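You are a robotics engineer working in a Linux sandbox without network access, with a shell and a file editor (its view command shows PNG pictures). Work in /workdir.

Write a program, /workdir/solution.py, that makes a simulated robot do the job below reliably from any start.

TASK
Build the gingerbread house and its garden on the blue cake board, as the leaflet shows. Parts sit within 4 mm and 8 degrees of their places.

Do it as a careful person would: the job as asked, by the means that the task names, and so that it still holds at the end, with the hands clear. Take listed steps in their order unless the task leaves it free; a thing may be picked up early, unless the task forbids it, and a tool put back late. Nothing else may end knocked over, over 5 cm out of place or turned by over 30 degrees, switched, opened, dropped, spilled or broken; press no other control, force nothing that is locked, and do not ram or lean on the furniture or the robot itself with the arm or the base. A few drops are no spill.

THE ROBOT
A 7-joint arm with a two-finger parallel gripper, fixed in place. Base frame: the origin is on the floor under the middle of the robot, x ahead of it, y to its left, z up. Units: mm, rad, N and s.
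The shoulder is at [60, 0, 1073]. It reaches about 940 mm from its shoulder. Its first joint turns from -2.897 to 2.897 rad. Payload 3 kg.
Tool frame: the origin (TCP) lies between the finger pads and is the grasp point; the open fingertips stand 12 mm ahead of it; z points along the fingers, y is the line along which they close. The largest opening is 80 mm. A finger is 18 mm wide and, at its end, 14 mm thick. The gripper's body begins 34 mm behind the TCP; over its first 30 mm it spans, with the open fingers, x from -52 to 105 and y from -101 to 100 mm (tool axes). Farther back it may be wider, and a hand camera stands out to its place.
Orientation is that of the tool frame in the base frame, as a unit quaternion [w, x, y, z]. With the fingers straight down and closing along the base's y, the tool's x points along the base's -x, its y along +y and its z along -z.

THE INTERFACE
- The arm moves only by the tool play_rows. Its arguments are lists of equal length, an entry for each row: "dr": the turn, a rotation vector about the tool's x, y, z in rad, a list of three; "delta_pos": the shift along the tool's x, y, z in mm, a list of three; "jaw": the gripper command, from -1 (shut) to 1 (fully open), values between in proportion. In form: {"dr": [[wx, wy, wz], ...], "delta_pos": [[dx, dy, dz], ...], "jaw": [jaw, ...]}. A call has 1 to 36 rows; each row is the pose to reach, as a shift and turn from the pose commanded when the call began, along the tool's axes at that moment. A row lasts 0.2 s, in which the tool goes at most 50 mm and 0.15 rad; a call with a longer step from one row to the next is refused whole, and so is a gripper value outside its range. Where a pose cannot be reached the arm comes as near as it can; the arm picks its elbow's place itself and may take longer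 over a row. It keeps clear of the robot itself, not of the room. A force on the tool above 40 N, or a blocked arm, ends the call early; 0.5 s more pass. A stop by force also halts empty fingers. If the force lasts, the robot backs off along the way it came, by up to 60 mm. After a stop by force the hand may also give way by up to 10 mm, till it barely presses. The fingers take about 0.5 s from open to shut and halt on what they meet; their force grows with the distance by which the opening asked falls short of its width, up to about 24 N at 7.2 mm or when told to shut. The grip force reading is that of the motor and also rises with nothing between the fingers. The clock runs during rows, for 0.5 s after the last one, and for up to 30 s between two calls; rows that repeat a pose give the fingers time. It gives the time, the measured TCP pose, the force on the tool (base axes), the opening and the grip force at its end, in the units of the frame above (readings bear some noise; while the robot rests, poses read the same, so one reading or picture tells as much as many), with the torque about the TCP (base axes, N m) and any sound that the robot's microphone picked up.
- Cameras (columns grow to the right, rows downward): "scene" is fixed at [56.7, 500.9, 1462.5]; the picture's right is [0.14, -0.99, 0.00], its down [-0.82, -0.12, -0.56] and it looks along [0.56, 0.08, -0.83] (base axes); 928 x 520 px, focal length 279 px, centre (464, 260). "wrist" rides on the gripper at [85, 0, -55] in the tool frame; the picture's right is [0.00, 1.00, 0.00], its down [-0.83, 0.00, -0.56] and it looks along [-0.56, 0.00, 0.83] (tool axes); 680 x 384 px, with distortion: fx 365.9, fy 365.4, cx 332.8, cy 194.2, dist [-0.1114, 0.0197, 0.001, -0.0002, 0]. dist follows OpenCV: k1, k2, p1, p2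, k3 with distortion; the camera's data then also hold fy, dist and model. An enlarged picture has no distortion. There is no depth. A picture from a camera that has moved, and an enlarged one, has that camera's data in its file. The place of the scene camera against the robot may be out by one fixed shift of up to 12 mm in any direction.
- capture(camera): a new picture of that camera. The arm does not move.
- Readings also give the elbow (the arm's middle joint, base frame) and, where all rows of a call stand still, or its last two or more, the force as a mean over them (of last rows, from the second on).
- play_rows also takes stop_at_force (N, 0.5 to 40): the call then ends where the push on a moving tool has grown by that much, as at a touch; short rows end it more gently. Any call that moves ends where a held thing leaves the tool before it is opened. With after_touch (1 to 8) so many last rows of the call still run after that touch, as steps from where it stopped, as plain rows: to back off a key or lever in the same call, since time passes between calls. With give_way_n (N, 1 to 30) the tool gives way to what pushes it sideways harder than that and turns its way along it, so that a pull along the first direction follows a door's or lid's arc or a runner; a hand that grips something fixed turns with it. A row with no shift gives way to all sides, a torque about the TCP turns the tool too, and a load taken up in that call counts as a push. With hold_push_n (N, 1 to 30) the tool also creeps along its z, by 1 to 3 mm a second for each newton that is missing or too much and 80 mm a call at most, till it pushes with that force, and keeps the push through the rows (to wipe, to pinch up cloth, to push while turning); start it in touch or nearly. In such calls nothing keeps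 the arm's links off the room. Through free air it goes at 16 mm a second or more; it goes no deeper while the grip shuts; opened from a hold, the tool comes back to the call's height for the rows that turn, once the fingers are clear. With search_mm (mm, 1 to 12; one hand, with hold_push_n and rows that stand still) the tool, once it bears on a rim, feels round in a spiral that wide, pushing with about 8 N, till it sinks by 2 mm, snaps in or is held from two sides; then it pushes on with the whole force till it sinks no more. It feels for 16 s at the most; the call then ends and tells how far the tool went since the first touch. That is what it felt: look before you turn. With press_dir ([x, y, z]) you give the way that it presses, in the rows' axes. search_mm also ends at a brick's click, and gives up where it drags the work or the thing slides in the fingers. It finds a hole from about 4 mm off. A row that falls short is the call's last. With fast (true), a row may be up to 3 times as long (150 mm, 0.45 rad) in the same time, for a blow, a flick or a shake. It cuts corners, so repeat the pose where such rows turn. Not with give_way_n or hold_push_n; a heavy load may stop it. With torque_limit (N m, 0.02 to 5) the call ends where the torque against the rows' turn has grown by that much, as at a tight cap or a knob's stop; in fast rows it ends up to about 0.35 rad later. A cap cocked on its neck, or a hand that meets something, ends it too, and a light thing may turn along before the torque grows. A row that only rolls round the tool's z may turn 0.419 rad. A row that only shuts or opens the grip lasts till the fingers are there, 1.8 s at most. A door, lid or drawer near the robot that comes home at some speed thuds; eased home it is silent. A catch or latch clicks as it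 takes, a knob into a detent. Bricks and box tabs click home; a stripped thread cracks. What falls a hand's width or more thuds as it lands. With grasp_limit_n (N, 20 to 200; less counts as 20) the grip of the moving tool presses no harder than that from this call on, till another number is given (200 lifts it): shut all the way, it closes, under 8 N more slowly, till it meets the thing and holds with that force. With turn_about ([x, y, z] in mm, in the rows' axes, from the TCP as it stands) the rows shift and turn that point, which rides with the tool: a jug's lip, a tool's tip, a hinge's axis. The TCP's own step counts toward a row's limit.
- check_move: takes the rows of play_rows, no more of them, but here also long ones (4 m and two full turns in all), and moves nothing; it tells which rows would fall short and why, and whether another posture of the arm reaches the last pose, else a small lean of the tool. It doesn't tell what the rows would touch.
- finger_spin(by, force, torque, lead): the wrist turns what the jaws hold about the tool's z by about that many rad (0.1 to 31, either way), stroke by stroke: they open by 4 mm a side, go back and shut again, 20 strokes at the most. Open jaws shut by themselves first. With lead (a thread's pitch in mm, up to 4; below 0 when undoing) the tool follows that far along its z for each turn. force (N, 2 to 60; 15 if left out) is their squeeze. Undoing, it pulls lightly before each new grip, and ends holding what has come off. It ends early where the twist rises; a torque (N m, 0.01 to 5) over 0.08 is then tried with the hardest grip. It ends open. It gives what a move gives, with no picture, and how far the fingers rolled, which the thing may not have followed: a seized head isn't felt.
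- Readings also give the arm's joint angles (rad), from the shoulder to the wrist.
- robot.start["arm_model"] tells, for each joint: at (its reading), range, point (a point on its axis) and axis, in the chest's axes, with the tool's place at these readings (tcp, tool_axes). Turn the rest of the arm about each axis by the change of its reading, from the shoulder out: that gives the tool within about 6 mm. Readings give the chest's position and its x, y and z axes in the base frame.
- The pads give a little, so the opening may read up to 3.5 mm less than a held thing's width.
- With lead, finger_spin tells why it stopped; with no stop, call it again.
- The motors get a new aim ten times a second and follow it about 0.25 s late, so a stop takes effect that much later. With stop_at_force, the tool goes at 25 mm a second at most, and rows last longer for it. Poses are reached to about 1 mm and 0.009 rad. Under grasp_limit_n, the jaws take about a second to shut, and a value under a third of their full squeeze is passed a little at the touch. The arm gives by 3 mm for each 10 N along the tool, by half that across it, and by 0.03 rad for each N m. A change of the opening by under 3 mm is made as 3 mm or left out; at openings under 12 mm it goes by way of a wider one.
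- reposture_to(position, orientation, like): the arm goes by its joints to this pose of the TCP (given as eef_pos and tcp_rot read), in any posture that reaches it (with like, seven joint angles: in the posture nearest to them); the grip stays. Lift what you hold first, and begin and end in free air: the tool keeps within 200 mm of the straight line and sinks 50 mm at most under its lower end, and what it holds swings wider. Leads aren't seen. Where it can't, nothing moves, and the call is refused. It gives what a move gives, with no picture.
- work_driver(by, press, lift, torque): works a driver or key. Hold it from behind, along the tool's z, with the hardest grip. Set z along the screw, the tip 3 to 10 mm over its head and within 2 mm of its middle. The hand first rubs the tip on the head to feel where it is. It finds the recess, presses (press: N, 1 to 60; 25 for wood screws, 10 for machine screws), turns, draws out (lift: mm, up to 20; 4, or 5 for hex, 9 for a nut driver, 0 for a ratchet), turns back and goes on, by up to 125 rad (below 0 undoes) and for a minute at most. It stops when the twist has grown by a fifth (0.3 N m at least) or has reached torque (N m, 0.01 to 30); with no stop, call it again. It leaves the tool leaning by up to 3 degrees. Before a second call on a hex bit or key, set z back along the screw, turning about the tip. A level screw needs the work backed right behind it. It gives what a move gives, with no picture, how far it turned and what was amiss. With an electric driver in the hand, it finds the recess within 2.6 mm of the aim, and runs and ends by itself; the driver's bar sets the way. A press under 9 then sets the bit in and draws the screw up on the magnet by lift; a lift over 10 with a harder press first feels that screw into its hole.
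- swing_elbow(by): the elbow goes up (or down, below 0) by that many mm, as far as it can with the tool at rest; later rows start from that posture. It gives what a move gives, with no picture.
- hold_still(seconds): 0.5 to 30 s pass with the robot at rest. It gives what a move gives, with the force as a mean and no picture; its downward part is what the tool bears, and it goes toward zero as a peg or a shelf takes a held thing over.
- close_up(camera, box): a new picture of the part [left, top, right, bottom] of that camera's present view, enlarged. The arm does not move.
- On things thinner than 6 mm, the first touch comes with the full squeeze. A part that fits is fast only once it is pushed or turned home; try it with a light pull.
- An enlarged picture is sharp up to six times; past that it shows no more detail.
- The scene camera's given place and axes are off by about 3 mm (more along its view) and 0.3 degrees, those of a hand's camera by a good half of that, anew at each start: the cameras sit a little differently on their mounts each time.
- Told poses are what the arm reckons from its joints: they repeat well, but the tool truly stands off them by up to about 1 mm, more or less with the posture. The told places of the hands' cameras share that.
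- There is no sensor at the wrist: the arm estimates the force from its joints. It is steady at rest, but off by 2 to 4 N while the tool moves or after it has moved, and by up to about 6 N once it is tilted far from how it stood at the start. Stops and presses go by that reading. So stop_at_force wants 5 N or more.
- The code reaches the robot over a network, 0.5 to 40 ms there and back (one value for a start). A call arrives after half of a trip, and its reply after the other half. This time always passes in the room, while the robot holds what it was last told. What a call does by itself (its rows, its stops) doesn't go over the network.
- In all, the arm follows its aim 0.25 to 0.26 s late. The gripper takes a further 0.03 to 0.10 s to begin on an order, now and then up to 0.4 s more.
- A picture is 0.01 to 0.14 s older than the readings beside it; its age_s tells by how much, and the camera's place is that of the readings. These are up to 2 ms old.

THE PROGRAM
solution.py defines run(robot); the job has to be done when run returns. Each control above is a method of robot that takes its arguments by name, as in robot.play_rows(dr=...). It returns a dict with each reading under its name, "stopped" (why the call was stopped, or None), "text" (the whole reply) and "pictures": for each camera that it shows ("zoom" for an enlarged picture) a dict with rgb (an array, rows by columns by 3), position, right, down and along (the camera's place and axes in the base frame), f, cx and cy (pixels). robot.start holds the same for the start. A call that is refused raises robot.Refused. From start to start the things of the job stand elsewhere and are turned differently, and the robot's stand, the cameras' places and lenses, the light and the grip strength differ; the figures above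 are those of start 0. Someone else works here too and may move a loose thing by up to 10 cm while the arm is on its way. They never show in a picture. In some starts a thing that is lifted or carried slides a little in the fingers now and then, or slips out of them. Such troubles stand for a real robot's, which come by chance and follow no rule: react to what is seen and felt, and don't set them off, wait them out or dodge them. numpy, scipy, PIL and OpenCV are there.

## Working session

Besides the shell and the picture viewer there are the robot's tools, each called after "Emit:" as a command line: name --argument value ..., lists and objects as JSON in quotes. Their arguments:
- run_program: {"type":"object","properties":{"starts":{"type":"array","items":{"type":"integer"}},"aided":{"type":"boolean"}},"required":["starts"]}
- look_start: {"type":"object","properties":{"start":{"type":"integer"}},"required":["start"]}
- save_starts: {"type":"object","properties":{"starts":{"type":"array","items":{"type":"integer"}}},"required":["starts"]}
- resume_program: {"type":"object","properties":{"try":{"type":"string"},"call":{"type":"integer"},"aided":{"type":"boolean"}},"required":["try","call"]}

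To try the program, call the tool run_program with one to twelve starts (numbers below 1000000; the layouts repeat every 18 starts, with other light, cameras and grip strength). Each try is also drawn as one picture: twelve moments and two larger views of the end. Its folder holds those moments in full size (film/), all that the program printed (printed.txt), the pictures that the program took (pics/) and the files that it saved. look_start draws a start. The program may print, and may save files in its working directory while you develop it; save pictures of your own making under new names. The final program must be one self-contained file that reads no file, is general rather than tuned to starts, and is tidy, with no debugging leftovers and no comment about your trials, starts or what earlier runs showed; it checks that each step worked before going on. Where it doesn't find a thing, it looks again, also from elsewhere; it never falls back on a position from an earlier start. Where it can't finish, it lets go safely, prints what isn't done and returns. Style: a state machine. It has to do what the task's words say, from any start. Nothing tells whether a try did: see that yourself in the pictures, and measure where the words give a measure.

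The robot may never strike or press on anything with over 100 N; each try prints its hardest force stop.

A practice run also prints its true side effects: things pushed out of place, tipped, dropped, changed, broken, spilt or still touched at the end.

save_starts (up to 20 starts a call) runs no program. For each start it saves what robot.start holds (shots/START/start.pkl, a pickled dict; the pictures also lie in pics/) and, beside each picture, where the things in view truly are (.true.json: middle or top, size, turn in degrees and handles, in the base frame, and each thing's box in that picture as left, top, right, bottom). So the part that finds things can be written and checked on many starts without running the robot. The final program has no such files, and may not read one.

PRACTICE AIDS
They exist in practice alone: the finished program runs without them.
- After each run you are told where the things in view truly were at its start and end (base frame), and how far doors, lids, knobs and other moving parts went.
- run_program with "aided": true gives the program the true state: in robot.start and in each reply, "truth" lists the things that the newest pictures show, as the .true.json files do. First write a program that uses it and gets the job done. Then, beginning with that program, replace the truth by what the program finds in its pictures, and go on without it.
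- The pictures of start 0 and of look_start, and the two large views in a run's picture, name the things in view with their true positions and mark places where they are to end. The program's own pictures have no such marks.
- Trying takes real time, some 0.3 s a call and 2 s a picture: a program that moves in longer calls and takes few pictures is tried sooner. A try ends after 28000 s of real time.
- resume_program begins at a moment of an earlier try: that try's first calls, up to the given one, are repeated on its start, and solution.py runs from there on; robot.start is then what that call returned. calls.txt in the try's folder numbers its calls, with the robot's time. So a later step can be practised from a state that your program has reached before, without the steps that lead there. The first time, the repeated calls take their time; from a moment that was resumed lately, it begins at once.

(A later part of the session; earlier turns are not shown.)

```bash
cd /workdir; ls; wc -l src/*.py; ls dev; ls runs | tail -30
```

```text
data
dev
m.png
m0.png
m1.png
m2.png
mont.py
pics
runs
shots
solution.py
src
src_bak1
src_bak2
src_bak3
start0
  291 src/a_geometry.py
  169 src/b_shapes.py
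  357 src/c_vision.py
  182 src/d_arm.py
  258 src/e_plan.py
  131 src/f_table.py
  369 src/g_job.py
 1757 total
bundle.py
err.py
err2.py
ex1.py
ex10.py
ex11.py
ex2.py
ex3.py
ex4.py
ex5.py
ex6.py
ex7.py
ex8.py
ex9.py
exlib.py
grips.py
hand.py
held.py
lib.py
mk.py
models.py
prof.py
rect.py
rep.py
shapefit.py
show.py
showtag.py
sq.py
sum.sh
tonesdef.py
tr.sh
wrap.py
020_start2
020_start3
020_start5
021_start1
021_start2
021_start3
021_start5
021_start7
022_start1
022_start2
022_start3
022_start5
023_start1
023_start2
023_start3
023_start5
024_start1
024_start2
024_start3
024_start5
024_start7
024_start9
025_start0
025_start10
025_start14
025_start15
025_start4
025_start6
025_start8
025_start9
```

```bash
cd /workdir; cat src/a_geometry.py src/b_shapes.py
```

```text
"""Builds the gingerbread house and its garden on the cake board, in the leaflet's order.

Every thing is known by its shape, and found by fitting that shape to the pictures of
the hand's camera. Lengths are in mm and angles in rad; a pose is a 4 x 4 matrix.
"""
import functools
import heapq
import itertools
from dataclasses import dataclass

import cv2
import numpy as np
from scipy.spatial.distance import cdist
from scipy.spatial.transform import Rotation

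# ---------------------------------------------------------------------------- geometry

X, Y, Z = np.eye(3)
rad = np.radians


def pose(position=(0, 0, 0), turn=(0, 0, 0)):
    """The pose with this position and this rotation vector or matrix."""
    T = np.eye(4)
    turn = np.asarray(turn, float)
    T[:3, :3] = turn if turn.ndim == 2 else Rotation.from_rotvec(turn).as_matrix()
    T[:3, 3] = position
    return T


def turned(axis, angle):
    return pose(turn=np.multiply(axis, angle))


def inverse(T):
    return pose(-T[:3, :3].T @ T[:3, 3], T[:3, :3].T)


def apply(T, points):
    return np.asarray(points, float) @ T[:3, :3].T + T[:3, 3]


def shifted(T, shift):
    """The pose T moved along the base's axes."""
    return pose(shift) @ T


def twist(T):
    return np.r_[T[:3, 3], Rotation.from_matrix(T[:3, :3]).as_rotvec()]


def gap(A, B):
    """The distance and the angle between two poses."""
    step = twist(inverse(A) @ B)
    return np.linalg.norm(step[:3]), np.linalg.norm(step[3:])


def between(A, B, share):
    step = twist(inverse(A) @ B) * share
    return A @ pose(step[:3], step[3:])


def heading(vector):
    return np.arctan2(vector[1], vector[0])


def wrapped(angle):
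    return (angle + np.pi) % (2 * np.pi) - np.pi


def unit(vectors):
    return vectors / np.maximum(np.linalg.norm(vectors, axis=-1, keepdims=True), 1e-9)


class Solid:
    """A convex solid of one material, spanned by two rings with equally many corners."""

    def __init__(self, first, second, material):
        first, second = np.asarray(first, float), np.asarray(second, float)
        self.material = material
        self.corners = np.vstack([first, second])
        first_next, second_next = np.roll(first, -1, 0), np.roll(second, -1, 0)
        normals = unit(np.vstack([np.cross(second_next - first, second - first_next),
                                  np.cross(first, first_next).sum(0),
                                  np.cross(second, second_next).sum(0)]))
        anchors = np.vstack([first, first[0], second[0]])
        normals *= np.sign(((anchors - self.corners.mean(0)) * normals).sum(1))[:, None]
        self.planes = np.c_[normals, (normals * anchors).sum(1)]
        sides, caps = normals[:-2], np.repeat(normals[-2:, None], len(first), 1)
        # An edge is its two ends and the normals of the two faces that meet in it.
        self.edges = np.vstack([np.stack([first, first_next, sides, caps[0]], 1),
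                                np.stack([second, second_next, sides, caps[1]], 1),
                                np.stack([first, second, sides, np.roll(sides, 1, 0)], 1)])


def slab(outline, y0, y1, material):
    """A convex outline in x and z, drawn out along y."""
    return Solid([(x, y0, z) for x, z in outline], [(x, y1, z) for x, z in outline], material)


def block(x0, x1, y0, y1, z0, z1, material):
    return slab([(x0, z0), (x1, z0), (x1, z1), (x0, z1)], y0, y1, material)


def mirrored(outline):
    return [(-x, z) for x, z in outline]


def symmetric(half):
    """The whole outline of a right half that is given from the bottom up."""
    return list(half) + [(-x, z) for x, z in half[::-1] if x]


def lathed(profile, material, sides=16):
    """A convex body of revolution from its (radius, z) profile."""
    angles = np.arange(sides) * 2 * np.pi / sides
    rings = [np.c_[r * np.cos(angles), r * np.sin(angles), np.full(sides, z)] for r, z in profile]
    return [Solid(a, b, material) for a, b in zip(rings, rings[1:])]


def bead(start, end, height, chamfer):
    """The cross-section of a rail: upright sides under a chamfered top."""
    inset, drop = chamfer
    return [(start, 0), (end, 0), (end, height - drop), (end - inset, height),
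            (start + inset, height), (start, height - drop)]


def rail(x0, x1, y0, y1, height, chamfer, material):
    """A straight rail that runs along the longer side of its footprint."""
    if y1 - y0 > x1 - x0:
        return slab(bead(x0, x1, height, chamfer), y0, y1, material)
    section = bead(y0, y1, height, chamfer)
    return Solid([(x0, y, z) for y, z in section], [(x1, y, z) for y, z in section], material)


def socket(x, y, half_x, half_y, width, height, chamfer, material):
    """Four rails round a rectangular opening."""
    return ([rail(x - half_x, x + half_x, y0, y0 + width, height, chamfer, material)
             for y0 in (y - half_y - width, y + half_y)]
            + [rail(x0, x0 + width, y - half_y - width, y + half_y + width, height, chamfer, material)
               for x0 in (x - half_x - width, x + half_x)])


def collar(x, y, inner, outer, height, chamfer, material, sides=16):
    """A rail bent into a ring."""
    section = bead(inner, outer, height, chamfer)
    cuts = [[(x + r * np.cos(a), y + r * np.sin(a), z) for r, z in section]
            for a in np.linspace(0, 2 * np.pi, sides + 1)]
    return [Solid(a, b, material) for a, b in zip(cuts, cuts[1:])]


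def piping(strokes, half_thickness):
    """Icing lines on both faces of a flat part: the ends and the face's normal of each piece."""
    return [[(a[0], side * half_thickness, a[1]), (b[0], side * half_thickness, b[1]), side * Y]
            for side in (-1, 1) for stroke in strokes for a, b in zip(stroke, stroke[1:])]


def arc(x, z, radius, start, end, pieces):
    return [(x + radius * np.cos(a), z + radius * np.sin(a)) for a in np.linspace(start, end, pieces + 1)]


def window(x, z, half_x, half_z):
    return ([[(x - half_x, z + k * half_z), (x + half_x, z + k * half_z)] for k in (-1, 0, 1)]
            + [[(x + k * half_x, z - half_z), (x + k * half_x, z + half_z)] for k in (-1, 0, 1)])


def along_pieces(pieces, spacing):
    """Points at about equal spacing on straight pieces: the piece and the share of its length."""
    lengths = np.linalg.norm(pieces[:, 1] - pieces[:, 0], axis=1)
    marks = np.arange(spacing / 2, lengths.sum(), spacing)
    ends = np.cumsum(lengths)
    piece = np.searchsorted(ends, marks)
    margin = np.minimum(0.5, 0.8 / lengths[piece])
    return piece, np.clip(1 - (ends[piece] - marks) / lengths[piece], margin, 1 - margin)


class Shape:
    """A union of convex solids, with the icing lines that are drawn on it."""

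    def __init__(self, solids, lines=()):
        self.solids = solids
        self.planes = np.tile([0.0, 0.0, 0.0, 1e6], (len(solids), max(len(s.planes) for s in solids), 1))
        for planes, solid in zip(self.planes, solids):
            planes[:len(solid.planes)] = solid.planes
        self.centres = np.array([(s.corners.min(0) + s.corners.max(0)) / 2 for s in solids])
        self.radii = np.array([np.linalg.norm(s.corners - c, axis=1).max() for s, c in zip(solids, self.centres)])
        self.materials = np.array([s.material for s in solids])
        self.edges = np.vstack([s.edges for s in solids])
        self.lines = np.array(lines, float).reshape(-1, 3, 3)
        self.corners = np.vstack([s.corners for s in solids])
        self.centre, self.half = (self.corners.min(0) + self.corners.max(0)) / 2, np.ptp(self.corners, axis=0) / 2
        self.radius = np.linalg.norm(self.corners - self.centre, axis=1).max()

    def wires(self):
        """Points all along the edges."""
        piece, share = along_pieces(self.edges, 3.0)
        starts, ends = self.edges[piece, 0], self.edges[piece, 1]
        points = np.vstack([self.corners, starts + share[:, None] * (ends - starts)])
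        return points[np.unique(np.round(points / 1.5), axis=0, return_index=True)[1]]

    def squashed(self, frame, share):
        """The shape pressed to a share of its width along a frame's y."""
        M = frame @ np.diag([1, share, 1, 1]) @ inverse(frame)
        return Shape([Solid(*np.split(apply(M, s.corners), 2), s.material) for s in self.solids],
                     [(*apply(M, line[:2]), line[2]) for line in self.lines])

    def distance(self, points, limit):
        """How near the points come to the solids, up to the limit; below 0 is inside."""
        points = points[(np.abs(points - self.centre) < self.half + limit).all(1)]
        if not len(points):
            return limit
        point, solid = np.nonzero(cdist(points, self.centres) < self.radii + limit)
        outside = np.einsum('ijk,ik->ij', self.planes[solid, :, :3], points[point]) - self.planes[solid, :, 3]
        return outside.max(1).min(initial=limit)

    def meet(self, origin, rays):
        """Where unit rays from one origin enter the solids: ray, distance, material, normal."""
        offsets = self.centres - origin
        ray, solid = np.nonzero((offsets ** 2).sum(1) - (rays @ offsets.T) ** 2 < self.radii ** 2)
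        room = (self.planes[..., 3] - self.planes[..., :3] @ origin)[solid]
        rate = np.einsum('ijk,ik->ij', self.planes[solid, :, :3], rays[ray]) + 1e-12
        reach = room / rate
        entries = np.where(rate < 0, reach, -np.inf)
        face = entries.argmax(1)
        entry = entries[np.arange(len(face)), face]
        hit = (entry > 0) & (entry < np.where(rate > 0, reach, np.inf).min(1))
        return ray[hit], entry[hit], self.materials[solid[hit]], self.planes[solid[hit], face[hit], :3]


NOWHERE = pose((0, 0, -5000))


class Body:
    """A shape at a pose. A body that stands on a carrier goes along when that is moved."""

    def __init__(self, shape, T=NOWHERE, carrier=None):
        self.shape = shape
        self.put(T, carrier)

    def put(self, T, carrier):
        self.carrier = carrier
        self.T = T

    @property
    def T(self):
        return self.carrier.T @ self.local if self.carrier else self.local

    @T.setter
    def T(self, T):
        self.local = inverse(self.carrier.T) @ T if self.carrier else T

    @property
    def centre(self):
        return apply(self.T, self.shape.centre)

    @property
    def found(self):
        return bool(self.T[2, 3] > 0)


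def clearance(body, others, limit):
    """The narrowest gap between a body and the others, up to the limit."""
    least, centre, back = limit, body.centre, inverse(body.T)
    for other in others:
        if np.linalg.norm(other.centre - centre) < body.shape.radius + other.shape.radius + limit:
            T = back @ other.T
            least = min(least, other.shape.distance(apply(inverse(T), body.shape.corners), limit))
            if (np.abs(apply(T, other.shape.centre) - body.shape.centre)
                    < body.shape.half + np.abs(T[:3, :3]) @ other.shape.half + limit).all():
                least = min(least, body.shape.distance(apply(T, other.shape.wires), limit))
    return least


def cast(bodies, origin, rays):
    """What each unit ray meets first: distance, index of the body, material and normal."""
    depth, owner = np.full(len(rays), np.inf), np.full(len(rays), -1)
    material, normal = np.full(len(rays), -1), np.zeros((len(rays), 3))
    for index, body in enumerate(bodies):
        offset = body.centre - origin
        near = np.flatnonzero(offset @ offset - (rays @ offset) ** 2 < body.shape.radius ** 2)
        if not len(near):
            continue
        R = body.T[:3, :3]
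        ray, entry, stuff, facing = body.shape.meet(apply(inverse(body.T), origin), rays[near] @ R)
        order = np.argsort(-entry)
        order = order[entry[order] < depth[near[ray[order]]]]
        ray = near[ray[order]]
        depth[ray], owner[ray], material[ray], normal[ray] = entry[order], index, stuff[order], facing[order] @ R.T
    return depth, owner, material, normal


# ------------------------------------------------------------------------------ the kit
# A part's origin is the middle of its foot; x runs along it and y through it.

(WHITE, BLUE, GINGER, WOOD, DARK_GREEN, PALE_GREEN, PINK, CHOCOLATE, RED, YELLOW, PURPLE, ORANGE,
 CLOTH, CREAM, BLACK, STEEL) = range(16)

TABLE_TOP = 740.0
BOARD_TOP = TABLE_TOP + 14
RACK_TOP = TABLE_TOP + 10
TRAY_FLOOR = TABLE_TOP + 4
EAVE, RIDGE = (66.5, 53.1), (0, 105)    # the ends of a gable's slope

# Places on the board; x runs along the house's front and y to its back.
HOUSE_Y, DOOR_Y = 40.5, -21.2
TREES = [(-107.5, -24.9), (107.5, -24.9)]
GUMDROPS = [(-46.2, -52.1), (0, -56.1), (46.2, -52.1)]
FENCES = [(-78.4, -92.25), (78.4, -92.25)]
STICKS = [(-24.1, -92.2), (24.1, -92.2)]


def board_shape():
    chamfer, solids = (2, 2), [block(-145, 145, -115, 115, -14, 0, BLUE)]
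    solids += socket(0, HOUSE_Y, 55.6, 45.6, 6, 12.5, chamfer, WHITE)
    solids += socket(0, HOUSE_Y, 41.9, 31.9, 6, 12.5, chamfer, WHITE)
    solids += socket(0, DOOR_Y, 15.8, 4.0, 6, 9.4, chamfer, WHITE)
    for x, y in TREES:
        solids += [rail(x - 9.3, x + 9.3, y0, y0 + 6, 10.5, chamfer, WHITE) for y0 in (y - 32.7, y + 26.7)]
        solids += [rail(x0, x0 + 6, y0, y0 + 21.9, 10.5, chamfer, WHITE)
                   for x0 in (x - 9.35, x + 3.35) for y0 in (y - 26.6, y + 4.7)]
    for x, y in FENCES:
        solids += socket(x, y, 30.8, 3.85, 6, 9.4, chamfer, WHITE)
    for x, y in STICKS:
        solids += collar(x, y, 6.5, 11.4, 15.3, (1.5, 2), WHITE)
    for x, y in GUMDROPS:
        solids += collar(x, y, 11.1, 14.8, 6.8, (1.25, 1.5), WHITE)
    return Shape(solids)


def gable_shape():
    hook = [(66.7, 43.9), (76.8, 56.5), (71.7, 60), EAVE]
    outlines = [symmetric([(54.75, 0), (54.75, 41)]), symmetric([(54.75, 41), hook[0], EAVE, RIDGE]),
                hook, mirrored(hook)]
    strokes = [[(-52.75, 58.3), (0, 99.85), (52.75, 58.3)], arc(0, 74.8, 9, 0, 2 * np.pi, 12),
               *window(-35, 35.7, 8, 10), *window(35, 35.7, 8, 10)]
    return Shape([slab(outline, -3.5, 3.5, GINGER) for outline in outlines], piping(strokes, 3.85))


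def wall_shape():
    return Shape([block(-37, 37, -3.5, 3.5, 0, 58, GINGER)], piping(window(0, 31.5, 13, 10), 3.7))


def door_shape():
    outline = [(-14.7, 0), (14.7, 0)] + arc(0, 32.15, 14.7, 0, np.pi, 8)
    strokes = [arc(0, 31.8, 11.1, 0, np.pi, 6), [(0, 10), (0, 35)]]
    return Shape([slab(outline, -3.5, 3.5, CHOCOLATE)], piping(strokes, 3.5))


def roof_shape():
    """A roof panel, lying flat; its x points to the eave."""
    solids = [block(-41.35, 41.35, -60, 60, 0, 6.1, GINGER), block(-4.2, 20.8, -13.6, 13.6, 6.1, 24.8, GINGER),
              block(-6.2, 23, -15.15, 15.15, 24.8, 25.9, WHITE)]
    rows = [[(x + 7 * abs(np.sin(np.pi * k / 4)), 4 * k - 56, 6.95) for k in range(29)]
            for x in np.arange(-33.9, 30, 15)]
    return Shape(solids, [(a, b, Z) for row in rows for a, b in zip(row, row[1:])])


def chimney_shape():
    leg = [(0, 15), (20.8, 0), (20.8, 16.3), (13.75, 21.6), (0, 21.6)]
    solids = [slab(outline, -12.8, 12.8, RED)
              for outline in (leg, mirrored(leg), symmetric([(13.75, 21.6), (13.75, 43)]))]
    return Shape(solids + [block(-15, 15, -13.9, 13.9, 43, 45.3, WHITE)],
                 piping([[(-11, z), (11, z)] for z in (27, 34)], 13))


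def tree_shape(whole, halves, material):
    """A slotted tree, from the outlines of its whole tiers and of the right halves of its slit ones."""
    outlines = [symmetric(half) for half in whole] + halves + [mirrored(half) for half in halves]
    strokes = [[(side * 7.2, z), (side * x, z - 3)] for side in (-1, 1)
               for x, z in ((22, 16.6), (18, 33.5), (14, 53))]
    return Shape([slab(outline, -3, 3, material) for outline in outlines], piping(strokes, 2.8))


def dark_tree_shape():
    return tree_shape([[(26, 0), (26, 10.8), (16.75, 28.3)], [(21.7, 28.3), (19, 34.1)]],
                      [[(3.7, 34.1), (19, 34.1), (12, 48.5), (3.7, 48.5)],
                       [(3.7, 48.5), (16.75, 48.5), (9.35, 70), (3.7, 70)]], DARK_GREEN)


def pale_tree_shape():
    return tree_shape([[(18.4, 36), (12, 48.5)], [(16.75, 48.5), (9.35, 70), (2.2, 78)]],
                      [[(3.7, 0), (26, 0), (26, 10.8), (16.75, 28.3), (3.7, 28.3)],
                       [(3.7, 28.3), (21.7, 28.3), (18.4, 36), (3.7, 36)]], PALE_GREEN)


def gumdrop_shape(material):
    return Shape(lathed([(9.85, 0), (9.85, 8.5), (9.65, 13.3), (7.2, 18.8)], material))


def fence_shape():
    half = 29.85 / 4
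    pickets = half * np.array([-3, -1, 1, 3])
    solids = [slab([(x - half, 0), (x + half, 0), (x + half, 30.4), (x, 34.8), (x - half, 30.4)], -3.5, 3.5, PINK)
              for x in pickets]
    return Shape(solids, piping([[(-27, 20.5), (27, 20.5)]] + [[(x, 9), (x, 29)] for x in pickets], 4))


def stick_shape():
    return Shape(lathed([(6, 0), (6, 56)], WHITE))


# The rack's slots, from the door's: for each kind of part their half length, half width and places.
RACK_SLOTS = {
    'gable': (57, 5.1, [(-68, 212), (-108, 265)]),
    'wall': (39.1, 5.1, [(-32, 159), (-144, 159)]),
    'door': (17, 5.1, [(0, 0)]),
    'dark tree': (27.9, 4.7, [(-78, 53), (-168, 53)]),
    'pale tree': (27.9, 4.7, [(-78, 106), (-168, 106)]),
    'fence': (32, 5.1, [(-78, 0), (-168, 0)]),
    'candy stick': (7.1, 7.1, [(0, 53), (0, 106)]),
}


def rack_shape():
    solids = [block(-212.65, 36.55, -24.85, 294.4, -10, 0, WOOD)]
    for half_x, half_y, places in RACK_SLOTS.values():
        for x, y in places:
            solids += (collar(x, y, half_x, 12.1, 12.1, (1.5, 2), WOOD, 12) if half_x == half_y
                       else socket(x, y, half_x, half_y, 5, 10.6, (1.5, 2), WOOD))
    return Shape(solids)


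def tray_shape():
    rim = [(0, 0), (2, 0), (8, 9.5), (6.5, 12), (3, 12), (0, 4)]
    mitres = [[(x * (105.5 + out), y * (149.5 + out), z) for out, z in rim]
              for x, y in ((1, 1), (-1, 1), (-1, -1), (1, -1), (1, 1))]
    return Shape([block(-106, 106, -150, 150, 0, 4, CREAM)]
                 + [Solid(a, b, STEEL) for a, b in zip(mitres, mitres[1:])])


def leaflet_shape():
    """The sheet leans back from its foot; the blue plan is printed in its lower right corner."""
    lean = turned(X, -rad(29))

    def sheet(x0, x1, z0, z1, y, material):
        faces = [apply(lean, [(x0, at, z0), (x1, at, z0), (x1, at, z1), (x0, at, z1)]) for at in (y, 3)]
        return Solid(*faces, material)
    return Shape([sheet(-211, 211, 0, 303, 0, WHITE), sheet(107, 195, 11, 80, -0.1, BLUE)])


@functools.cache
def hand_shape(opening):
    """The gripper with its camera and the wrist, in the tool frame."""
    def ring(half_x, y0, y1, z):
        return [(-half_x, y0, z), (half_x, y0, z), (half_x, y1, z), (-half_x, y1, z)]

    solids = [Solid(ring(19, -101, 101, -34), ring(26, -101, 101, -70), STEEL),
              block(-31, 31, -101, 101, -110, -70, STEEL), block(-52, -28, -26, 26, -82, -46, STEEL),
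              block(-46, 46, -88, 46, -152, -100, STEEL), block(-62, 62, -62, 62, -290, -152, STEEL),
              slab([(95, -50), (111, -69), (91, -84), (77, -64)], -13, 13, BLACK),
              slab([(30, -88), (80, -66), (88, -80), (30, -102)], -6, 6, BLACK)]
    for side in (-1, 1):
        y = side * (opening / 2 + np.array([0, 10, 14.5, 6, 15, 26]))
        solids += [Solid(ring(9, y[0], y[1], 12), ring(9, y[0], y[1], -6), BLACK),
                   Solid(ring(9, y[1], y[2], 12), ring(9, y[1], y[2], -6), STEEL),
                   Solid(ring(9, y[3], y[2], -6), ring(10.5, y[4], y[5], -24), STEEL),
                   Solid(ring(10.5, y[4], y[5], -24), ring(10.5, y[4], y[5], -34), STEEL)]
    return Shape(solids)
```

```bash
cd /workdir; cat src/c_vision.py
```

```text
# ------------------------------------------------------------------------------ vision

# The tone of each material in white light.
TONES = np.float32([
    (4.80, 0.00, 0.00), (4.55, -0.42, -0.04), (4.05, 1.00, -0.02), (4.30, 0.56, -0.06),
    (3.75, -0.06, -0.45), (4.15, 0.37, -0.51), (4.40, 0.39, 0.23), (3.60, 0.48, 0.02),
    (3.85, 1.16, 0.42), (4.40, 1.48, -0.61), (4.25, -0.20, 0.65), (4.30, 1.58, -0.18),
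    (4.60, 0.02, -0.14), (4.85, 0.17, -0.03), (3.65, 0.00, 0.00), (4.65, -0.02, 0.00)])
TO_TONES = np.float32([[1 / 3, 1, 0.5], [1 / 3, 0, -1], [1 / 3, -1, 0.5]])
TONE_WEIGHTS = np.float32([
    np.linalg.inv(np.diag([0.55, 0.1, 0.04]) ** 2 + np.outer(hue, hue) * 0.17 ** 2 + np.eye(3) * (hue @ hue) * 0.04 ** 2)
    for hue in TONES * [0, 1, 1]])
TABLE = Body(Shape([block(-600, 1500, -600, 1500, -10, 0, CLOTH)]), pose((0, 0, TABLE_TOP)))
CHANCE = np.random.default_rng(0)


def tones(rgb):
    """Log brightness and two log colour ratios; shade changes only the first."""
    return np.log(np.asarray(rgb, np.float32) + 6) @ TO_TONES


def likeness(seen, material, slack=1.7):
    """How well tones agree with the colour of a material, from 0 to 1."""
    off = seen - TONES[material]
    return np.exp(-0.5 * ((off[..., None, :] @ TONE_WEIGHTS[material])[..., 0, :] * off).sum(-1) / slack ** 2)


class View:
    """A picture without distortion, the pose of the camera, and the hand as it stood."""

    def __init__(self, picture, hand, correction=np.eye(4), gains=(1, 1, 1)):
        axes = Rotation.from_matrix(np.c_[picture['right'], picture['down'], picture['along']])
        self.told = pose(picture['position'], axes.as_matrix())
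        self.hand = hand
        self.focal = picture['f']
        self.middle = np.array([picture['cx'], picture['cy']])
        self.rgb = picture['rgb']
        self.size = np.array(self.rgb.shape[1::-1])
        self.adjust(correction, gains)

    def adjust(self, correction, gains):
        self.T = self.told @ correction
        self.smooth = cv2.GaussianBlur(self.rgb.astype(np.float32), (0, 0), 0.7) * np.float32(gains)

    @property
    def origin(self):
        return self.T[:3, 3]

    def project(self, points):
        """The pixels of points of the base frame, and their depths."""
        local = (points - self.origin) @ self.T[:3, :3]
        depth = np.maximum(local[..., 2], 1e-3)
        return self.middle + self.focal * local[..., :2] / depth[..., None], depth

    def rays(self, pixels):
        flat = (pixels - self.middle) / self.focal
        return unit(np.c_[flat, np.ones(len(flat))]) @ self.T[:3, :3].T

    def on_level(self, pixels, height):
        """The points at this height that the pixels show."""
        rays = self.rays(pixels)
        return self.origin + rays * ((height - self.origin[2]) / np.minimum(rays[:, 2], -1e-3))[:, None]

    def holds(self, pixels, margin=0):
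        return ((pixels > margin) & (pixels < self.size - margin)).all(-1)

    def sample(self, pixels):
        grid = np.float32(pixels - 0.5)
        return cv2.remap(self.smooth, grid[..., 0], grid[..., 1], cv2.INTER_LINEAR, borderMode=cv2.BORDER_REPLICATE)

    def compare(self, bodies, step):
        """A grid of pixels, the tones seen there, and the material and the distance that should be there."""
        grid = np.mgrid[step // 2:self.size[1]:step, step // 2:self.size[0]:step][::-1].transpose(1, 2, 0) + 0.5
        depth, _, material, _ = cast([self.hand, *bodies], self.origin, self.rays(grid.reshape(-1, 2)))
        without_icing = cv2.erode(self.smooth, np.ones((3, 3)))[step // 2::step, step // 2::step]
        return grid, tones(without_icing), material.reshape(grid.shape[:2]), depth.reshape(grid.shape[:2])


class Marks:
    """The points of a body's edges and icing lines that a view should show, each with the
    places across it at which the picture does show such an edge or line."""

    CHOICES = 5

    def __init__(self, view, body, others, reach, count=700):
        self.view, self.body = view, body
        shape, bodies = body.shape, [body, view.hand] + [other for other in others if other is not body]
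        eye = apply(inverse(body.T), view.origin)
        facing = np.einsum('ijk,ik->ij', shape.edges[:, 2:], unit(eye - shape.edges[:, 0]))
        sharp = (shape.edges[:, 2] * shape.edges[:, 3]).sum(1) < 0.6
        grounded = (shape.edges[:, :2, 2] == 0).all(1)
        edges = np.flatnonzero((facing.max(1) > 0) & ((facing.min(1) <= 0) | sharp | grounded))
        lines = np.flatnonzero((shape.lines[:, 2] * unit(eye - shape.lines[:, 0])).sum(1) > 0.3)
        self.source = np.r_[edges, len(shape.edges) + lines]
        pieces = np.vstack([shape.edges[edges, :2], shape.lines[lines, :2]])
        total = np.linalg.norm(pieces[:, 1] - pieces[:, 0], axis=1).sum()
        piece, share = along_pieces(pieces, max(0.7, total / (2.5 * count)))
        course = pieces[piece, 1] - pieces[piece, 0]
        points = pieces[piece, 0] + share[:, None] * course
        pixels, depth = view.project(apply(body.T, points))
        tangents = view.project(apply(body.T, points + 0.1 * unit(course)))[0] - pixels
        scale = depth / view.focal
        kept = np.flatnonzero(view.holds(pixels, 5) & (np.linalg.norm(tangents, axis=1) * scale > 0.015))
        normals = unit(tangents[kept]) @ np.array([[0, 1], [-1, 0]])
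        aside = normals * (0.35 / scale[kept])[:, None]
        spots = np.vstack([pixels[kept], pixels[kept] - aside, pixels[kept] + aside])
        met, owner, material, normal = (a.reshape(3, len(kept), *a.shape[1:])
                                        for a in cast(bodies, view.origin, view.rays(spots)))
        distance = np.linalg.norm(points[kept] - eye, axis=1)
        is_line = piece[kept] >= len(edges)
        differ = material[1] != material[2]
        folded = ((normal[1] * normal[2]).sum(1) < 0.6) | (np.abs(np.minimum(met[1], 1e4) - np.minimum(met[2], 1e4)) > 6)
        own = (owner[1:] == 0).any(0) & (met[1:].max(0) > distance - 3)
        shown = (met[0] > distance - 0.4) & np.where(is_line, (owner == 0).all(0), own & (differ | folded))
        kept, normals = kept[shown], normals[shown]
        self.source, self.share = self.source[piece[kept]], share[kept]
        self.points, self.pixels, self.normals, self.scale = points[kept], pixels[kept], normals, scale[kept]
        self.is_line, self.sides = is_line[shown], material[1:, shown]
        self.own_side = (owner[1:] == 0)[:, shown]
        self.weights = np.where(self.is_line | differ[shown], 1.0, 0.25)
        # The marks of one edge share its error, so a long edge tells little more than a short one.
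        self.shares = 1 / (1 + np.bincount(self.source)[self.source] / 15) if len(kept) else np.zeros(0)
        self.outward = (self.own_side[0] * 1.0 - self.own_side[1]) * ~self.is_line
        self.offsets, self.qualities = self._candidates(reach)

    def __len__(self):
        return len(self.points)

    def _candidates(self, reach):
        """For each point, the best offsets along its normal in mm, and their qualities."""
        if not len(self):
            return np.zeros((2, 0, self.CHOICES))
        stride = np.maximum(0.8, 0.12 / self.scale)
        half = int(np.clip(reach / np.median(stride * self.scale), 4, 90))
        steps = np.arange(-half - 12, half + 13)
        pixels = self.pixels[:, None] + self.normals[:, None] * (stride[:, None] * steps)[..., None]
        tangents = self.normals[:, None, ::-1] * [1.5, -1.5]
        colours = sum(self.view.sample(pixels + k * tangents) for k in (-1, 0, 1)) / 3
        profile = tones(colours)
        rows, inner = np.arange(len(self))[:, None], np.arange(11, len(steps) - 11)[None]

        def at(shift, values=profile):
            return values[rows, inner + shift]

        before, after = (at(-2) + at(-3) + at(-4)) / 3, (at(2) + at(3) + at(4)) / 3
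        weigh = np.float32([0.5, 1, 1])
        step = (after - before) * weigh
        height = np.linalg.norm(step, axis=-1)
        first, second = self.sides[0][:, None], self.sides[1][:, None]
        expected = (TONES[second] - TONES[first]) * weigh
        extent = np.linalg.norm(expected, axis=-1)
        known = (first != second) & (self.sides.min(0) >= 0)[:, None]
        agreement = np.clip((unit(step) * unit(expected)).sum(-1), 0, 1) ** 2
        as_expected = known * agreement * np.clip(height / np.maximum(0.5 * extent, 0.08), 0, 1)
        inside = np.where(self.own_side[0][:, None], likeness(before, first), 0) \
            + np.where(self.own_side[1][:, None], likeness(after, second), 0)
        inside = np.sqrt(inside / np.maximum(self.own_side.sum(0), 1)[:, None])
        outside = np.where(self.own_side[0][:, None], likeness(after, first), likeness(before, second))
        anyhow = np.where(first == second, np.clip(height / 0.08, 0, 1) * np.sqrt(outside),
                          np.clip(height / 0.25, 0, 1) * (1 - 0.8 * outside) * np.where(known, 0.5, 0.9))
        quality = inside * np.maximum(as_expected, anyhow)
        slope = np.linalg.norm(at(1, colours) + at(2, colours) - at(-1, colours) - at(-2, colours), axis=-1)

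        width = np.clip(np.round(1.7 / (stride * self.scale)), 2, 11).astype(int)[:, None]
        core = (at(0) + at(width // 3) + at(-(width // 3)) + at(width // 2) + at(-(width // 2)))[..., 0] / 5
        flanks = at(width), at(-width)
        ridge = core - np.maximum(flanks[0][..., 0], flanks[1][..., 0])
        icing = np.clip(ridge / np.where(first == PINK, 0.08, 0.3), 0, 1) \
            * np.sqrt(np.maximum(likeness(flanks[0], first), likeness(flanks[1], first)))
        quality = np.where(self.is_line[:, None], icing, quality)
        slope = np.where(self.is_line[:, None], core - (flanks[0] + flanks[1])[..., 0] / 2, slope)

        left, middle, right = slope[:, :-2], slope[:, 1:-1], slope[:, 2:]
        peaks = (middle >= left) & (middle > right) & self.view.holds(pixels[:, 12:-12], 3)
        quality = quality[:, 1:-1] * peaks
        places = steps[12:-12] + np.clip(0.5 * (right - left) / np.maximum(2 * middle - left - right, 1e-6), -1, 1)
        best = np.argsort(-quality, axis=1)[:, :self.CHOICES]
        return places[rows, best] * (stride * self.scale)[:, None], quality[rows, best]

    def rates(self, pivot):
        """How far each point moves across its edge for a small twist of the body about the pivot."""
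        points = apply(self.body.T, self.points)
        local = apply(inverse(self.view.T), points)
        across = np.c_[self.normals, -(self.normals * local[:, :2]).sum(1) / local[:, 2]]
        across = across @ self.view.T[:3, :3].T @ pivot[:3, :3]
        return np.c_[across, np.cross(apply(inverse(pivot), points), across)]


class Evidence:
    """The marks of several bodies and views, to be explained by one small change."""

    def __init__(self, marks):
        self.offsets = np.vstack([m.offsets for m in marks])
        self.weights = np.concatenate([m.weights for m in marks])
        self.qualities = np.vstack([m.qualities for m in marks]) * self.weights[:, None]
        self.shares = np.concatenate([m.shares for m in marks])
        self.blur = 0.6 * np.concatenate([m.scale for m in marks])

    def agreement(self, moves, tolerance):
        """How well each candidate of each mark agrees with these moves of the marks."""
        misses = (self.offsets - moves[..., None]) / np.hypot(tolerance, self.blur)[:, None]
        return self.qualities * np.exp(-0.5 * misses ** 2)

    def explain(self, rates, spread, spent, reach):
        """The change that explains the marks best, given its usual spread and how much of it is spent."""
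        change = np.zeros(len(spread))
        if reach > 2.5:
            stride = np.minimum(spread, 0.5 * reach / np.sqrt((rates ** 2).mean(0) + 1e-12))
            tries = CHANCE.normal(size=(500, len(spread))) * stride * np.linspace(0, 1, 500)[:, None] ** 0.3
            gains = [self.agreement(rates @ attempt, reach / 7).max(1).sum() for attempt in tries]
            change = tries[np.argmax(gains - 0.5 * (((tries + spent) / spread) ** 2).sum(1))]
        rows = np.arange(len(rates))
        for tolerance in np.geomspace(max(reach / 5, 0.5), max(reach / 15, 0.3), 7):
            agreement = self.agreement(rates @ change, tolerance)
            best = agreement.argmax(1)
            weighted = rates.T * agreement[rows, best] * self.shares / (2 * (tolerance ** 2 + self.blur ** 2))
            change = np.linalg.solve(weighted @ rates + np.diag(spread ** -2.0),
                                     weighted @ self.offsets[rows, best] - spent / spread ** 2)
        return change

    def support(self, moves):
        """The share of the marks that the pictures bear out."""
        return np.minimum(self.agreement(moves, 0.6).max(1) / 0.5, self.weights).sum() / (self.weights.sum() + 5)


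def fit(body, views, others, spread, reach, riders=(), frame=None):
    """Moves a body to where the views show it and its riders, and tells how well they bear it out.

    spread is the usual error of its pose as a twist in the frame, by default its own;
    reach is how far its edges may be off."""
    # The seventh unknown is how much fatter than its shape the body looks.
    spread = np.r_[np.maximum(spread, 1e-6), 0.3]
    frame = body.T if frame is None else frame
    anchor, spent = inverse(body.T) @ frame, np.zeros(7)
    while True:
        marks = [Marks(view, shown, [*others, body, *riders], reach, 700 if shown is body else 100)
                 for view in views for shown in (body, *riders)]
        if sum(map(len, marks)) < 8:
            return 0.0
        pivot, evidence = body.T @ anchor, Evidence(marks)
        rates = np.vstack([np.c_[m.rates(pivot), m.outward] for m in marks])
        change = evidence.explain(rates, spread, spent, reach)
        body.T = pivot @ pose(change[:3], change[3:6]) @ inverse(anchor)
        spent[:6] = twist(inverse(frame) @ body.T @ anchor)
        if reach <= 2.5:
            return evidence.support(rates @ change)
        reach = max(reach / 2.5, 2)


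def calibrate(board, views, others):
    """Fits the board and the camera's seat on the hand together; returns the camera's correction."""
    spread = np.r_[5, 5, 0.02, [3] * 3, [0.006] * 3, np.tile([0.4] * 3 + [0.001] * 3, len(views))]
    spent = np.zeros(len(spread))
    for reach in (8, 5, 3, 2, 2):
        marks = [Marks(view, board, others, reach, 500) for view in views]
        blocks = []
        for index, m in enumerate(marks):
            own = np.zeros((len(m), len(views), 6))
            own[:, index] = -m.rates(m.view.T)
            blocks.append(np.c_[m.rates(board.T)[:, [0, 1, 5]], own[:, index], own.reshape(len(m), 6 * len(views))])
        change = Evidence(marks).explain(np.vstack(blocks), spread, spent, reach)
        spent += change
        board.T = board.T @ pose((*change[:2], 0), Z * change[2])
        correction = pose(spent[3:6], spent[6:9])
        for view, wobble in zip(views, spent[9:].reshape(-1, 6)):
            view.T = view.told @ correction @ pose(wobble[:3], wobble[3:])
    return correction


def white_balance(board, views):
    """The gains of red, green and blue that give the board its usual tone."""
    seen = np.vstack([seen[material == BLUE] for _, seen, material, _ in (view.compare([board], 6) for view in views)])
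    return np.exp((TONES[BLUE] - np.median(seen, 0)) @ np.linalg.inv(TO_TONES))


def probes(bodies, count=400):
    """Points all over a group of bodies, in the first one's frame, with the way they face and their material."""
    back = inverse(bodies[0].T)
    group = [Body(body.shape, back @ body.T) for body in bodies]
    corners = np.vstack([apply(body.T, body.shape.corners) for body in group])
    found = []
    for way in unit(np.array([way for way in itertools.product((-1, 0, 1), repeat=3) if any(way)], float)):
        origin = corners.mean(0) + 2000 * way
        rays = unit(CHANCE.uniform(corners.min(0), corners.max(0), (500, 3)) - origin)
        depth, _, material, normal = cast(group, origin, rays)
        hit = material >= 0
        found.append(np.c_[origin + rays[hit] * depth[hit, None], unit(normal[hit] + way), material[hit]])
    found = np.vstack(found)
    materials = found[:, 6].astype(int)
    share = np.bincount(materials)[materials] ** -0.6
    chosen = CHANCE.choice(len(found), count, False, share / share.sum())
    return found[chosen, :3], found[chosen, 3:6], materials[chosen]


def spun(vectors, angles):
    cos, sin = np.cos(angles), np.sin(angles)
    x, y, z = np.moveaxis(vectors, -1, 0)
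    return np.stack([cos * x - sin * y, sin * x + cos * y, z], -1)


def search(bodies, rests, views, known, middle, within, turn=np.pi, wanted=4):
    """The poses in which a group of bodies best explains colours that the known bodies do not.

    rests are the poses in which it may stand or lie at the origin. From one of them it is
    turned by up to turn, and shifted to within a distance of the middle."""
    points, ways, materials = probes(bodies)
    kinds, kind = np.unique(materials, return_inverse=True)
    points = np.array([apply(rest, points) for rest in rests])
    ways = np.array([ways @ rest[:3, :3].T for rest in rests])
    step, seeds, maps, tries = 2, 500, [], []
    for view in views:
        grid, seen, material, depth = view.compare(known, step)
        explained = np.maximum(likeness(seen, material) * (material >= 0), 0.25)
        ground = view.on_level(grid.reshape(-1, 2), RACK_TOP).reshape(seen.shape)
        near = np.linalg.norm((ground - middle)[..., :2], axis=-1) < within
        gains = np.array([np.minimum(likeness(seen, k, 1.3) - explained, near) for k in kinds])
        maps.append((gains, depth))
        # Each first try lays one probe on a pixel of its colour.
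        for index in np.flatnonzero((gains > 0.3).any((1, 2)) & ((kinds != WHITE) | (len(kinds) == 1))):
            rest, angles = CHANCE.integers(len(rests), size=seeds), CHANCE.uniform(-turn, turn, seeds)
            offsets = spun(points[rest, CHANCE.choice(np.flatnonzero(kind == index), seeds)], angles)
            spots = view.on_level(CHANCE.choice(grid[gains[index] > 0.3], seeds), offsets[:, 2])
            tries.append(np.c_[(spots - offsets)[:, :2], angles, rest])
    if not tries:
        return []

    def scores(some):
        rest, angles = some[:, 3].astype(int), some[:, 2:3]
        spots, facing = spun(points[rest], angles) + some[:, None, :3] * [1, 1, 0], spun(ways[rest], angles)
        total = 0
        for view, (gains, depth) in zip(views, maps):
            pixels, distance = view.project(spots)[0], np.linalg.norm(view.origin - spots, axis=-1)
            column, row = np.moveaxis(np.clip(pixels, 0, view.size - 2).astype(int) // step, -1, 0)
            shown = view.holds(pixels, 2) & (distance < depth[row, column] + 8)
            frontal = np.maximum((facing * (view.origin - spots)).sum(-1) / distance, 0) ** 2
            total = total + (shown * frontal * gains[kind, row, column]).mean(1)
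        return total

    radius, leaders = bodies[0].shape.radius, []
    score, tries = np.concatenate([scores(some) for some in tries]), np.vstack(tries)
    for index in np.argsort(-score):
        x, y, angle, rest = (tries[leaders] - tries[index]).T
        if ((np.hypot(x, y) > radius / 2) | (np.abs(wrapped(angle)) > 0.6) | (rest != 0)).all():
            leaders.append(index)
        if len(leaders) == 3 * wanted:
            break
    tries = tries[leaders]
    for stride in np.geomspace(0.25, 0.015, 10):
        steps = CHANCE.normal(size=(len(tries), 24, 4)) * [radius, radius, 1.5, 0] * stride
        steps[:, 0] = 0
        near = tries[:, None] + steps
        score = scores(near.reshape(-1, 4)).reshape(len(tries), -1)
        tries, score = near[np.arange(len(tries)), score.argmax(1)], score.max(1)
    merits = 1 - 0.5 * (score.max() - score) / max(score.max(), 0.02)
    return [(merit, pose((x, y, 0), Z * angle) @ rests[int(rest)])
            for merit, (x, y, angle, rest) in sorted(zip(merits, tries), key=lambda pair: -pair[0])[:wanted]]
```

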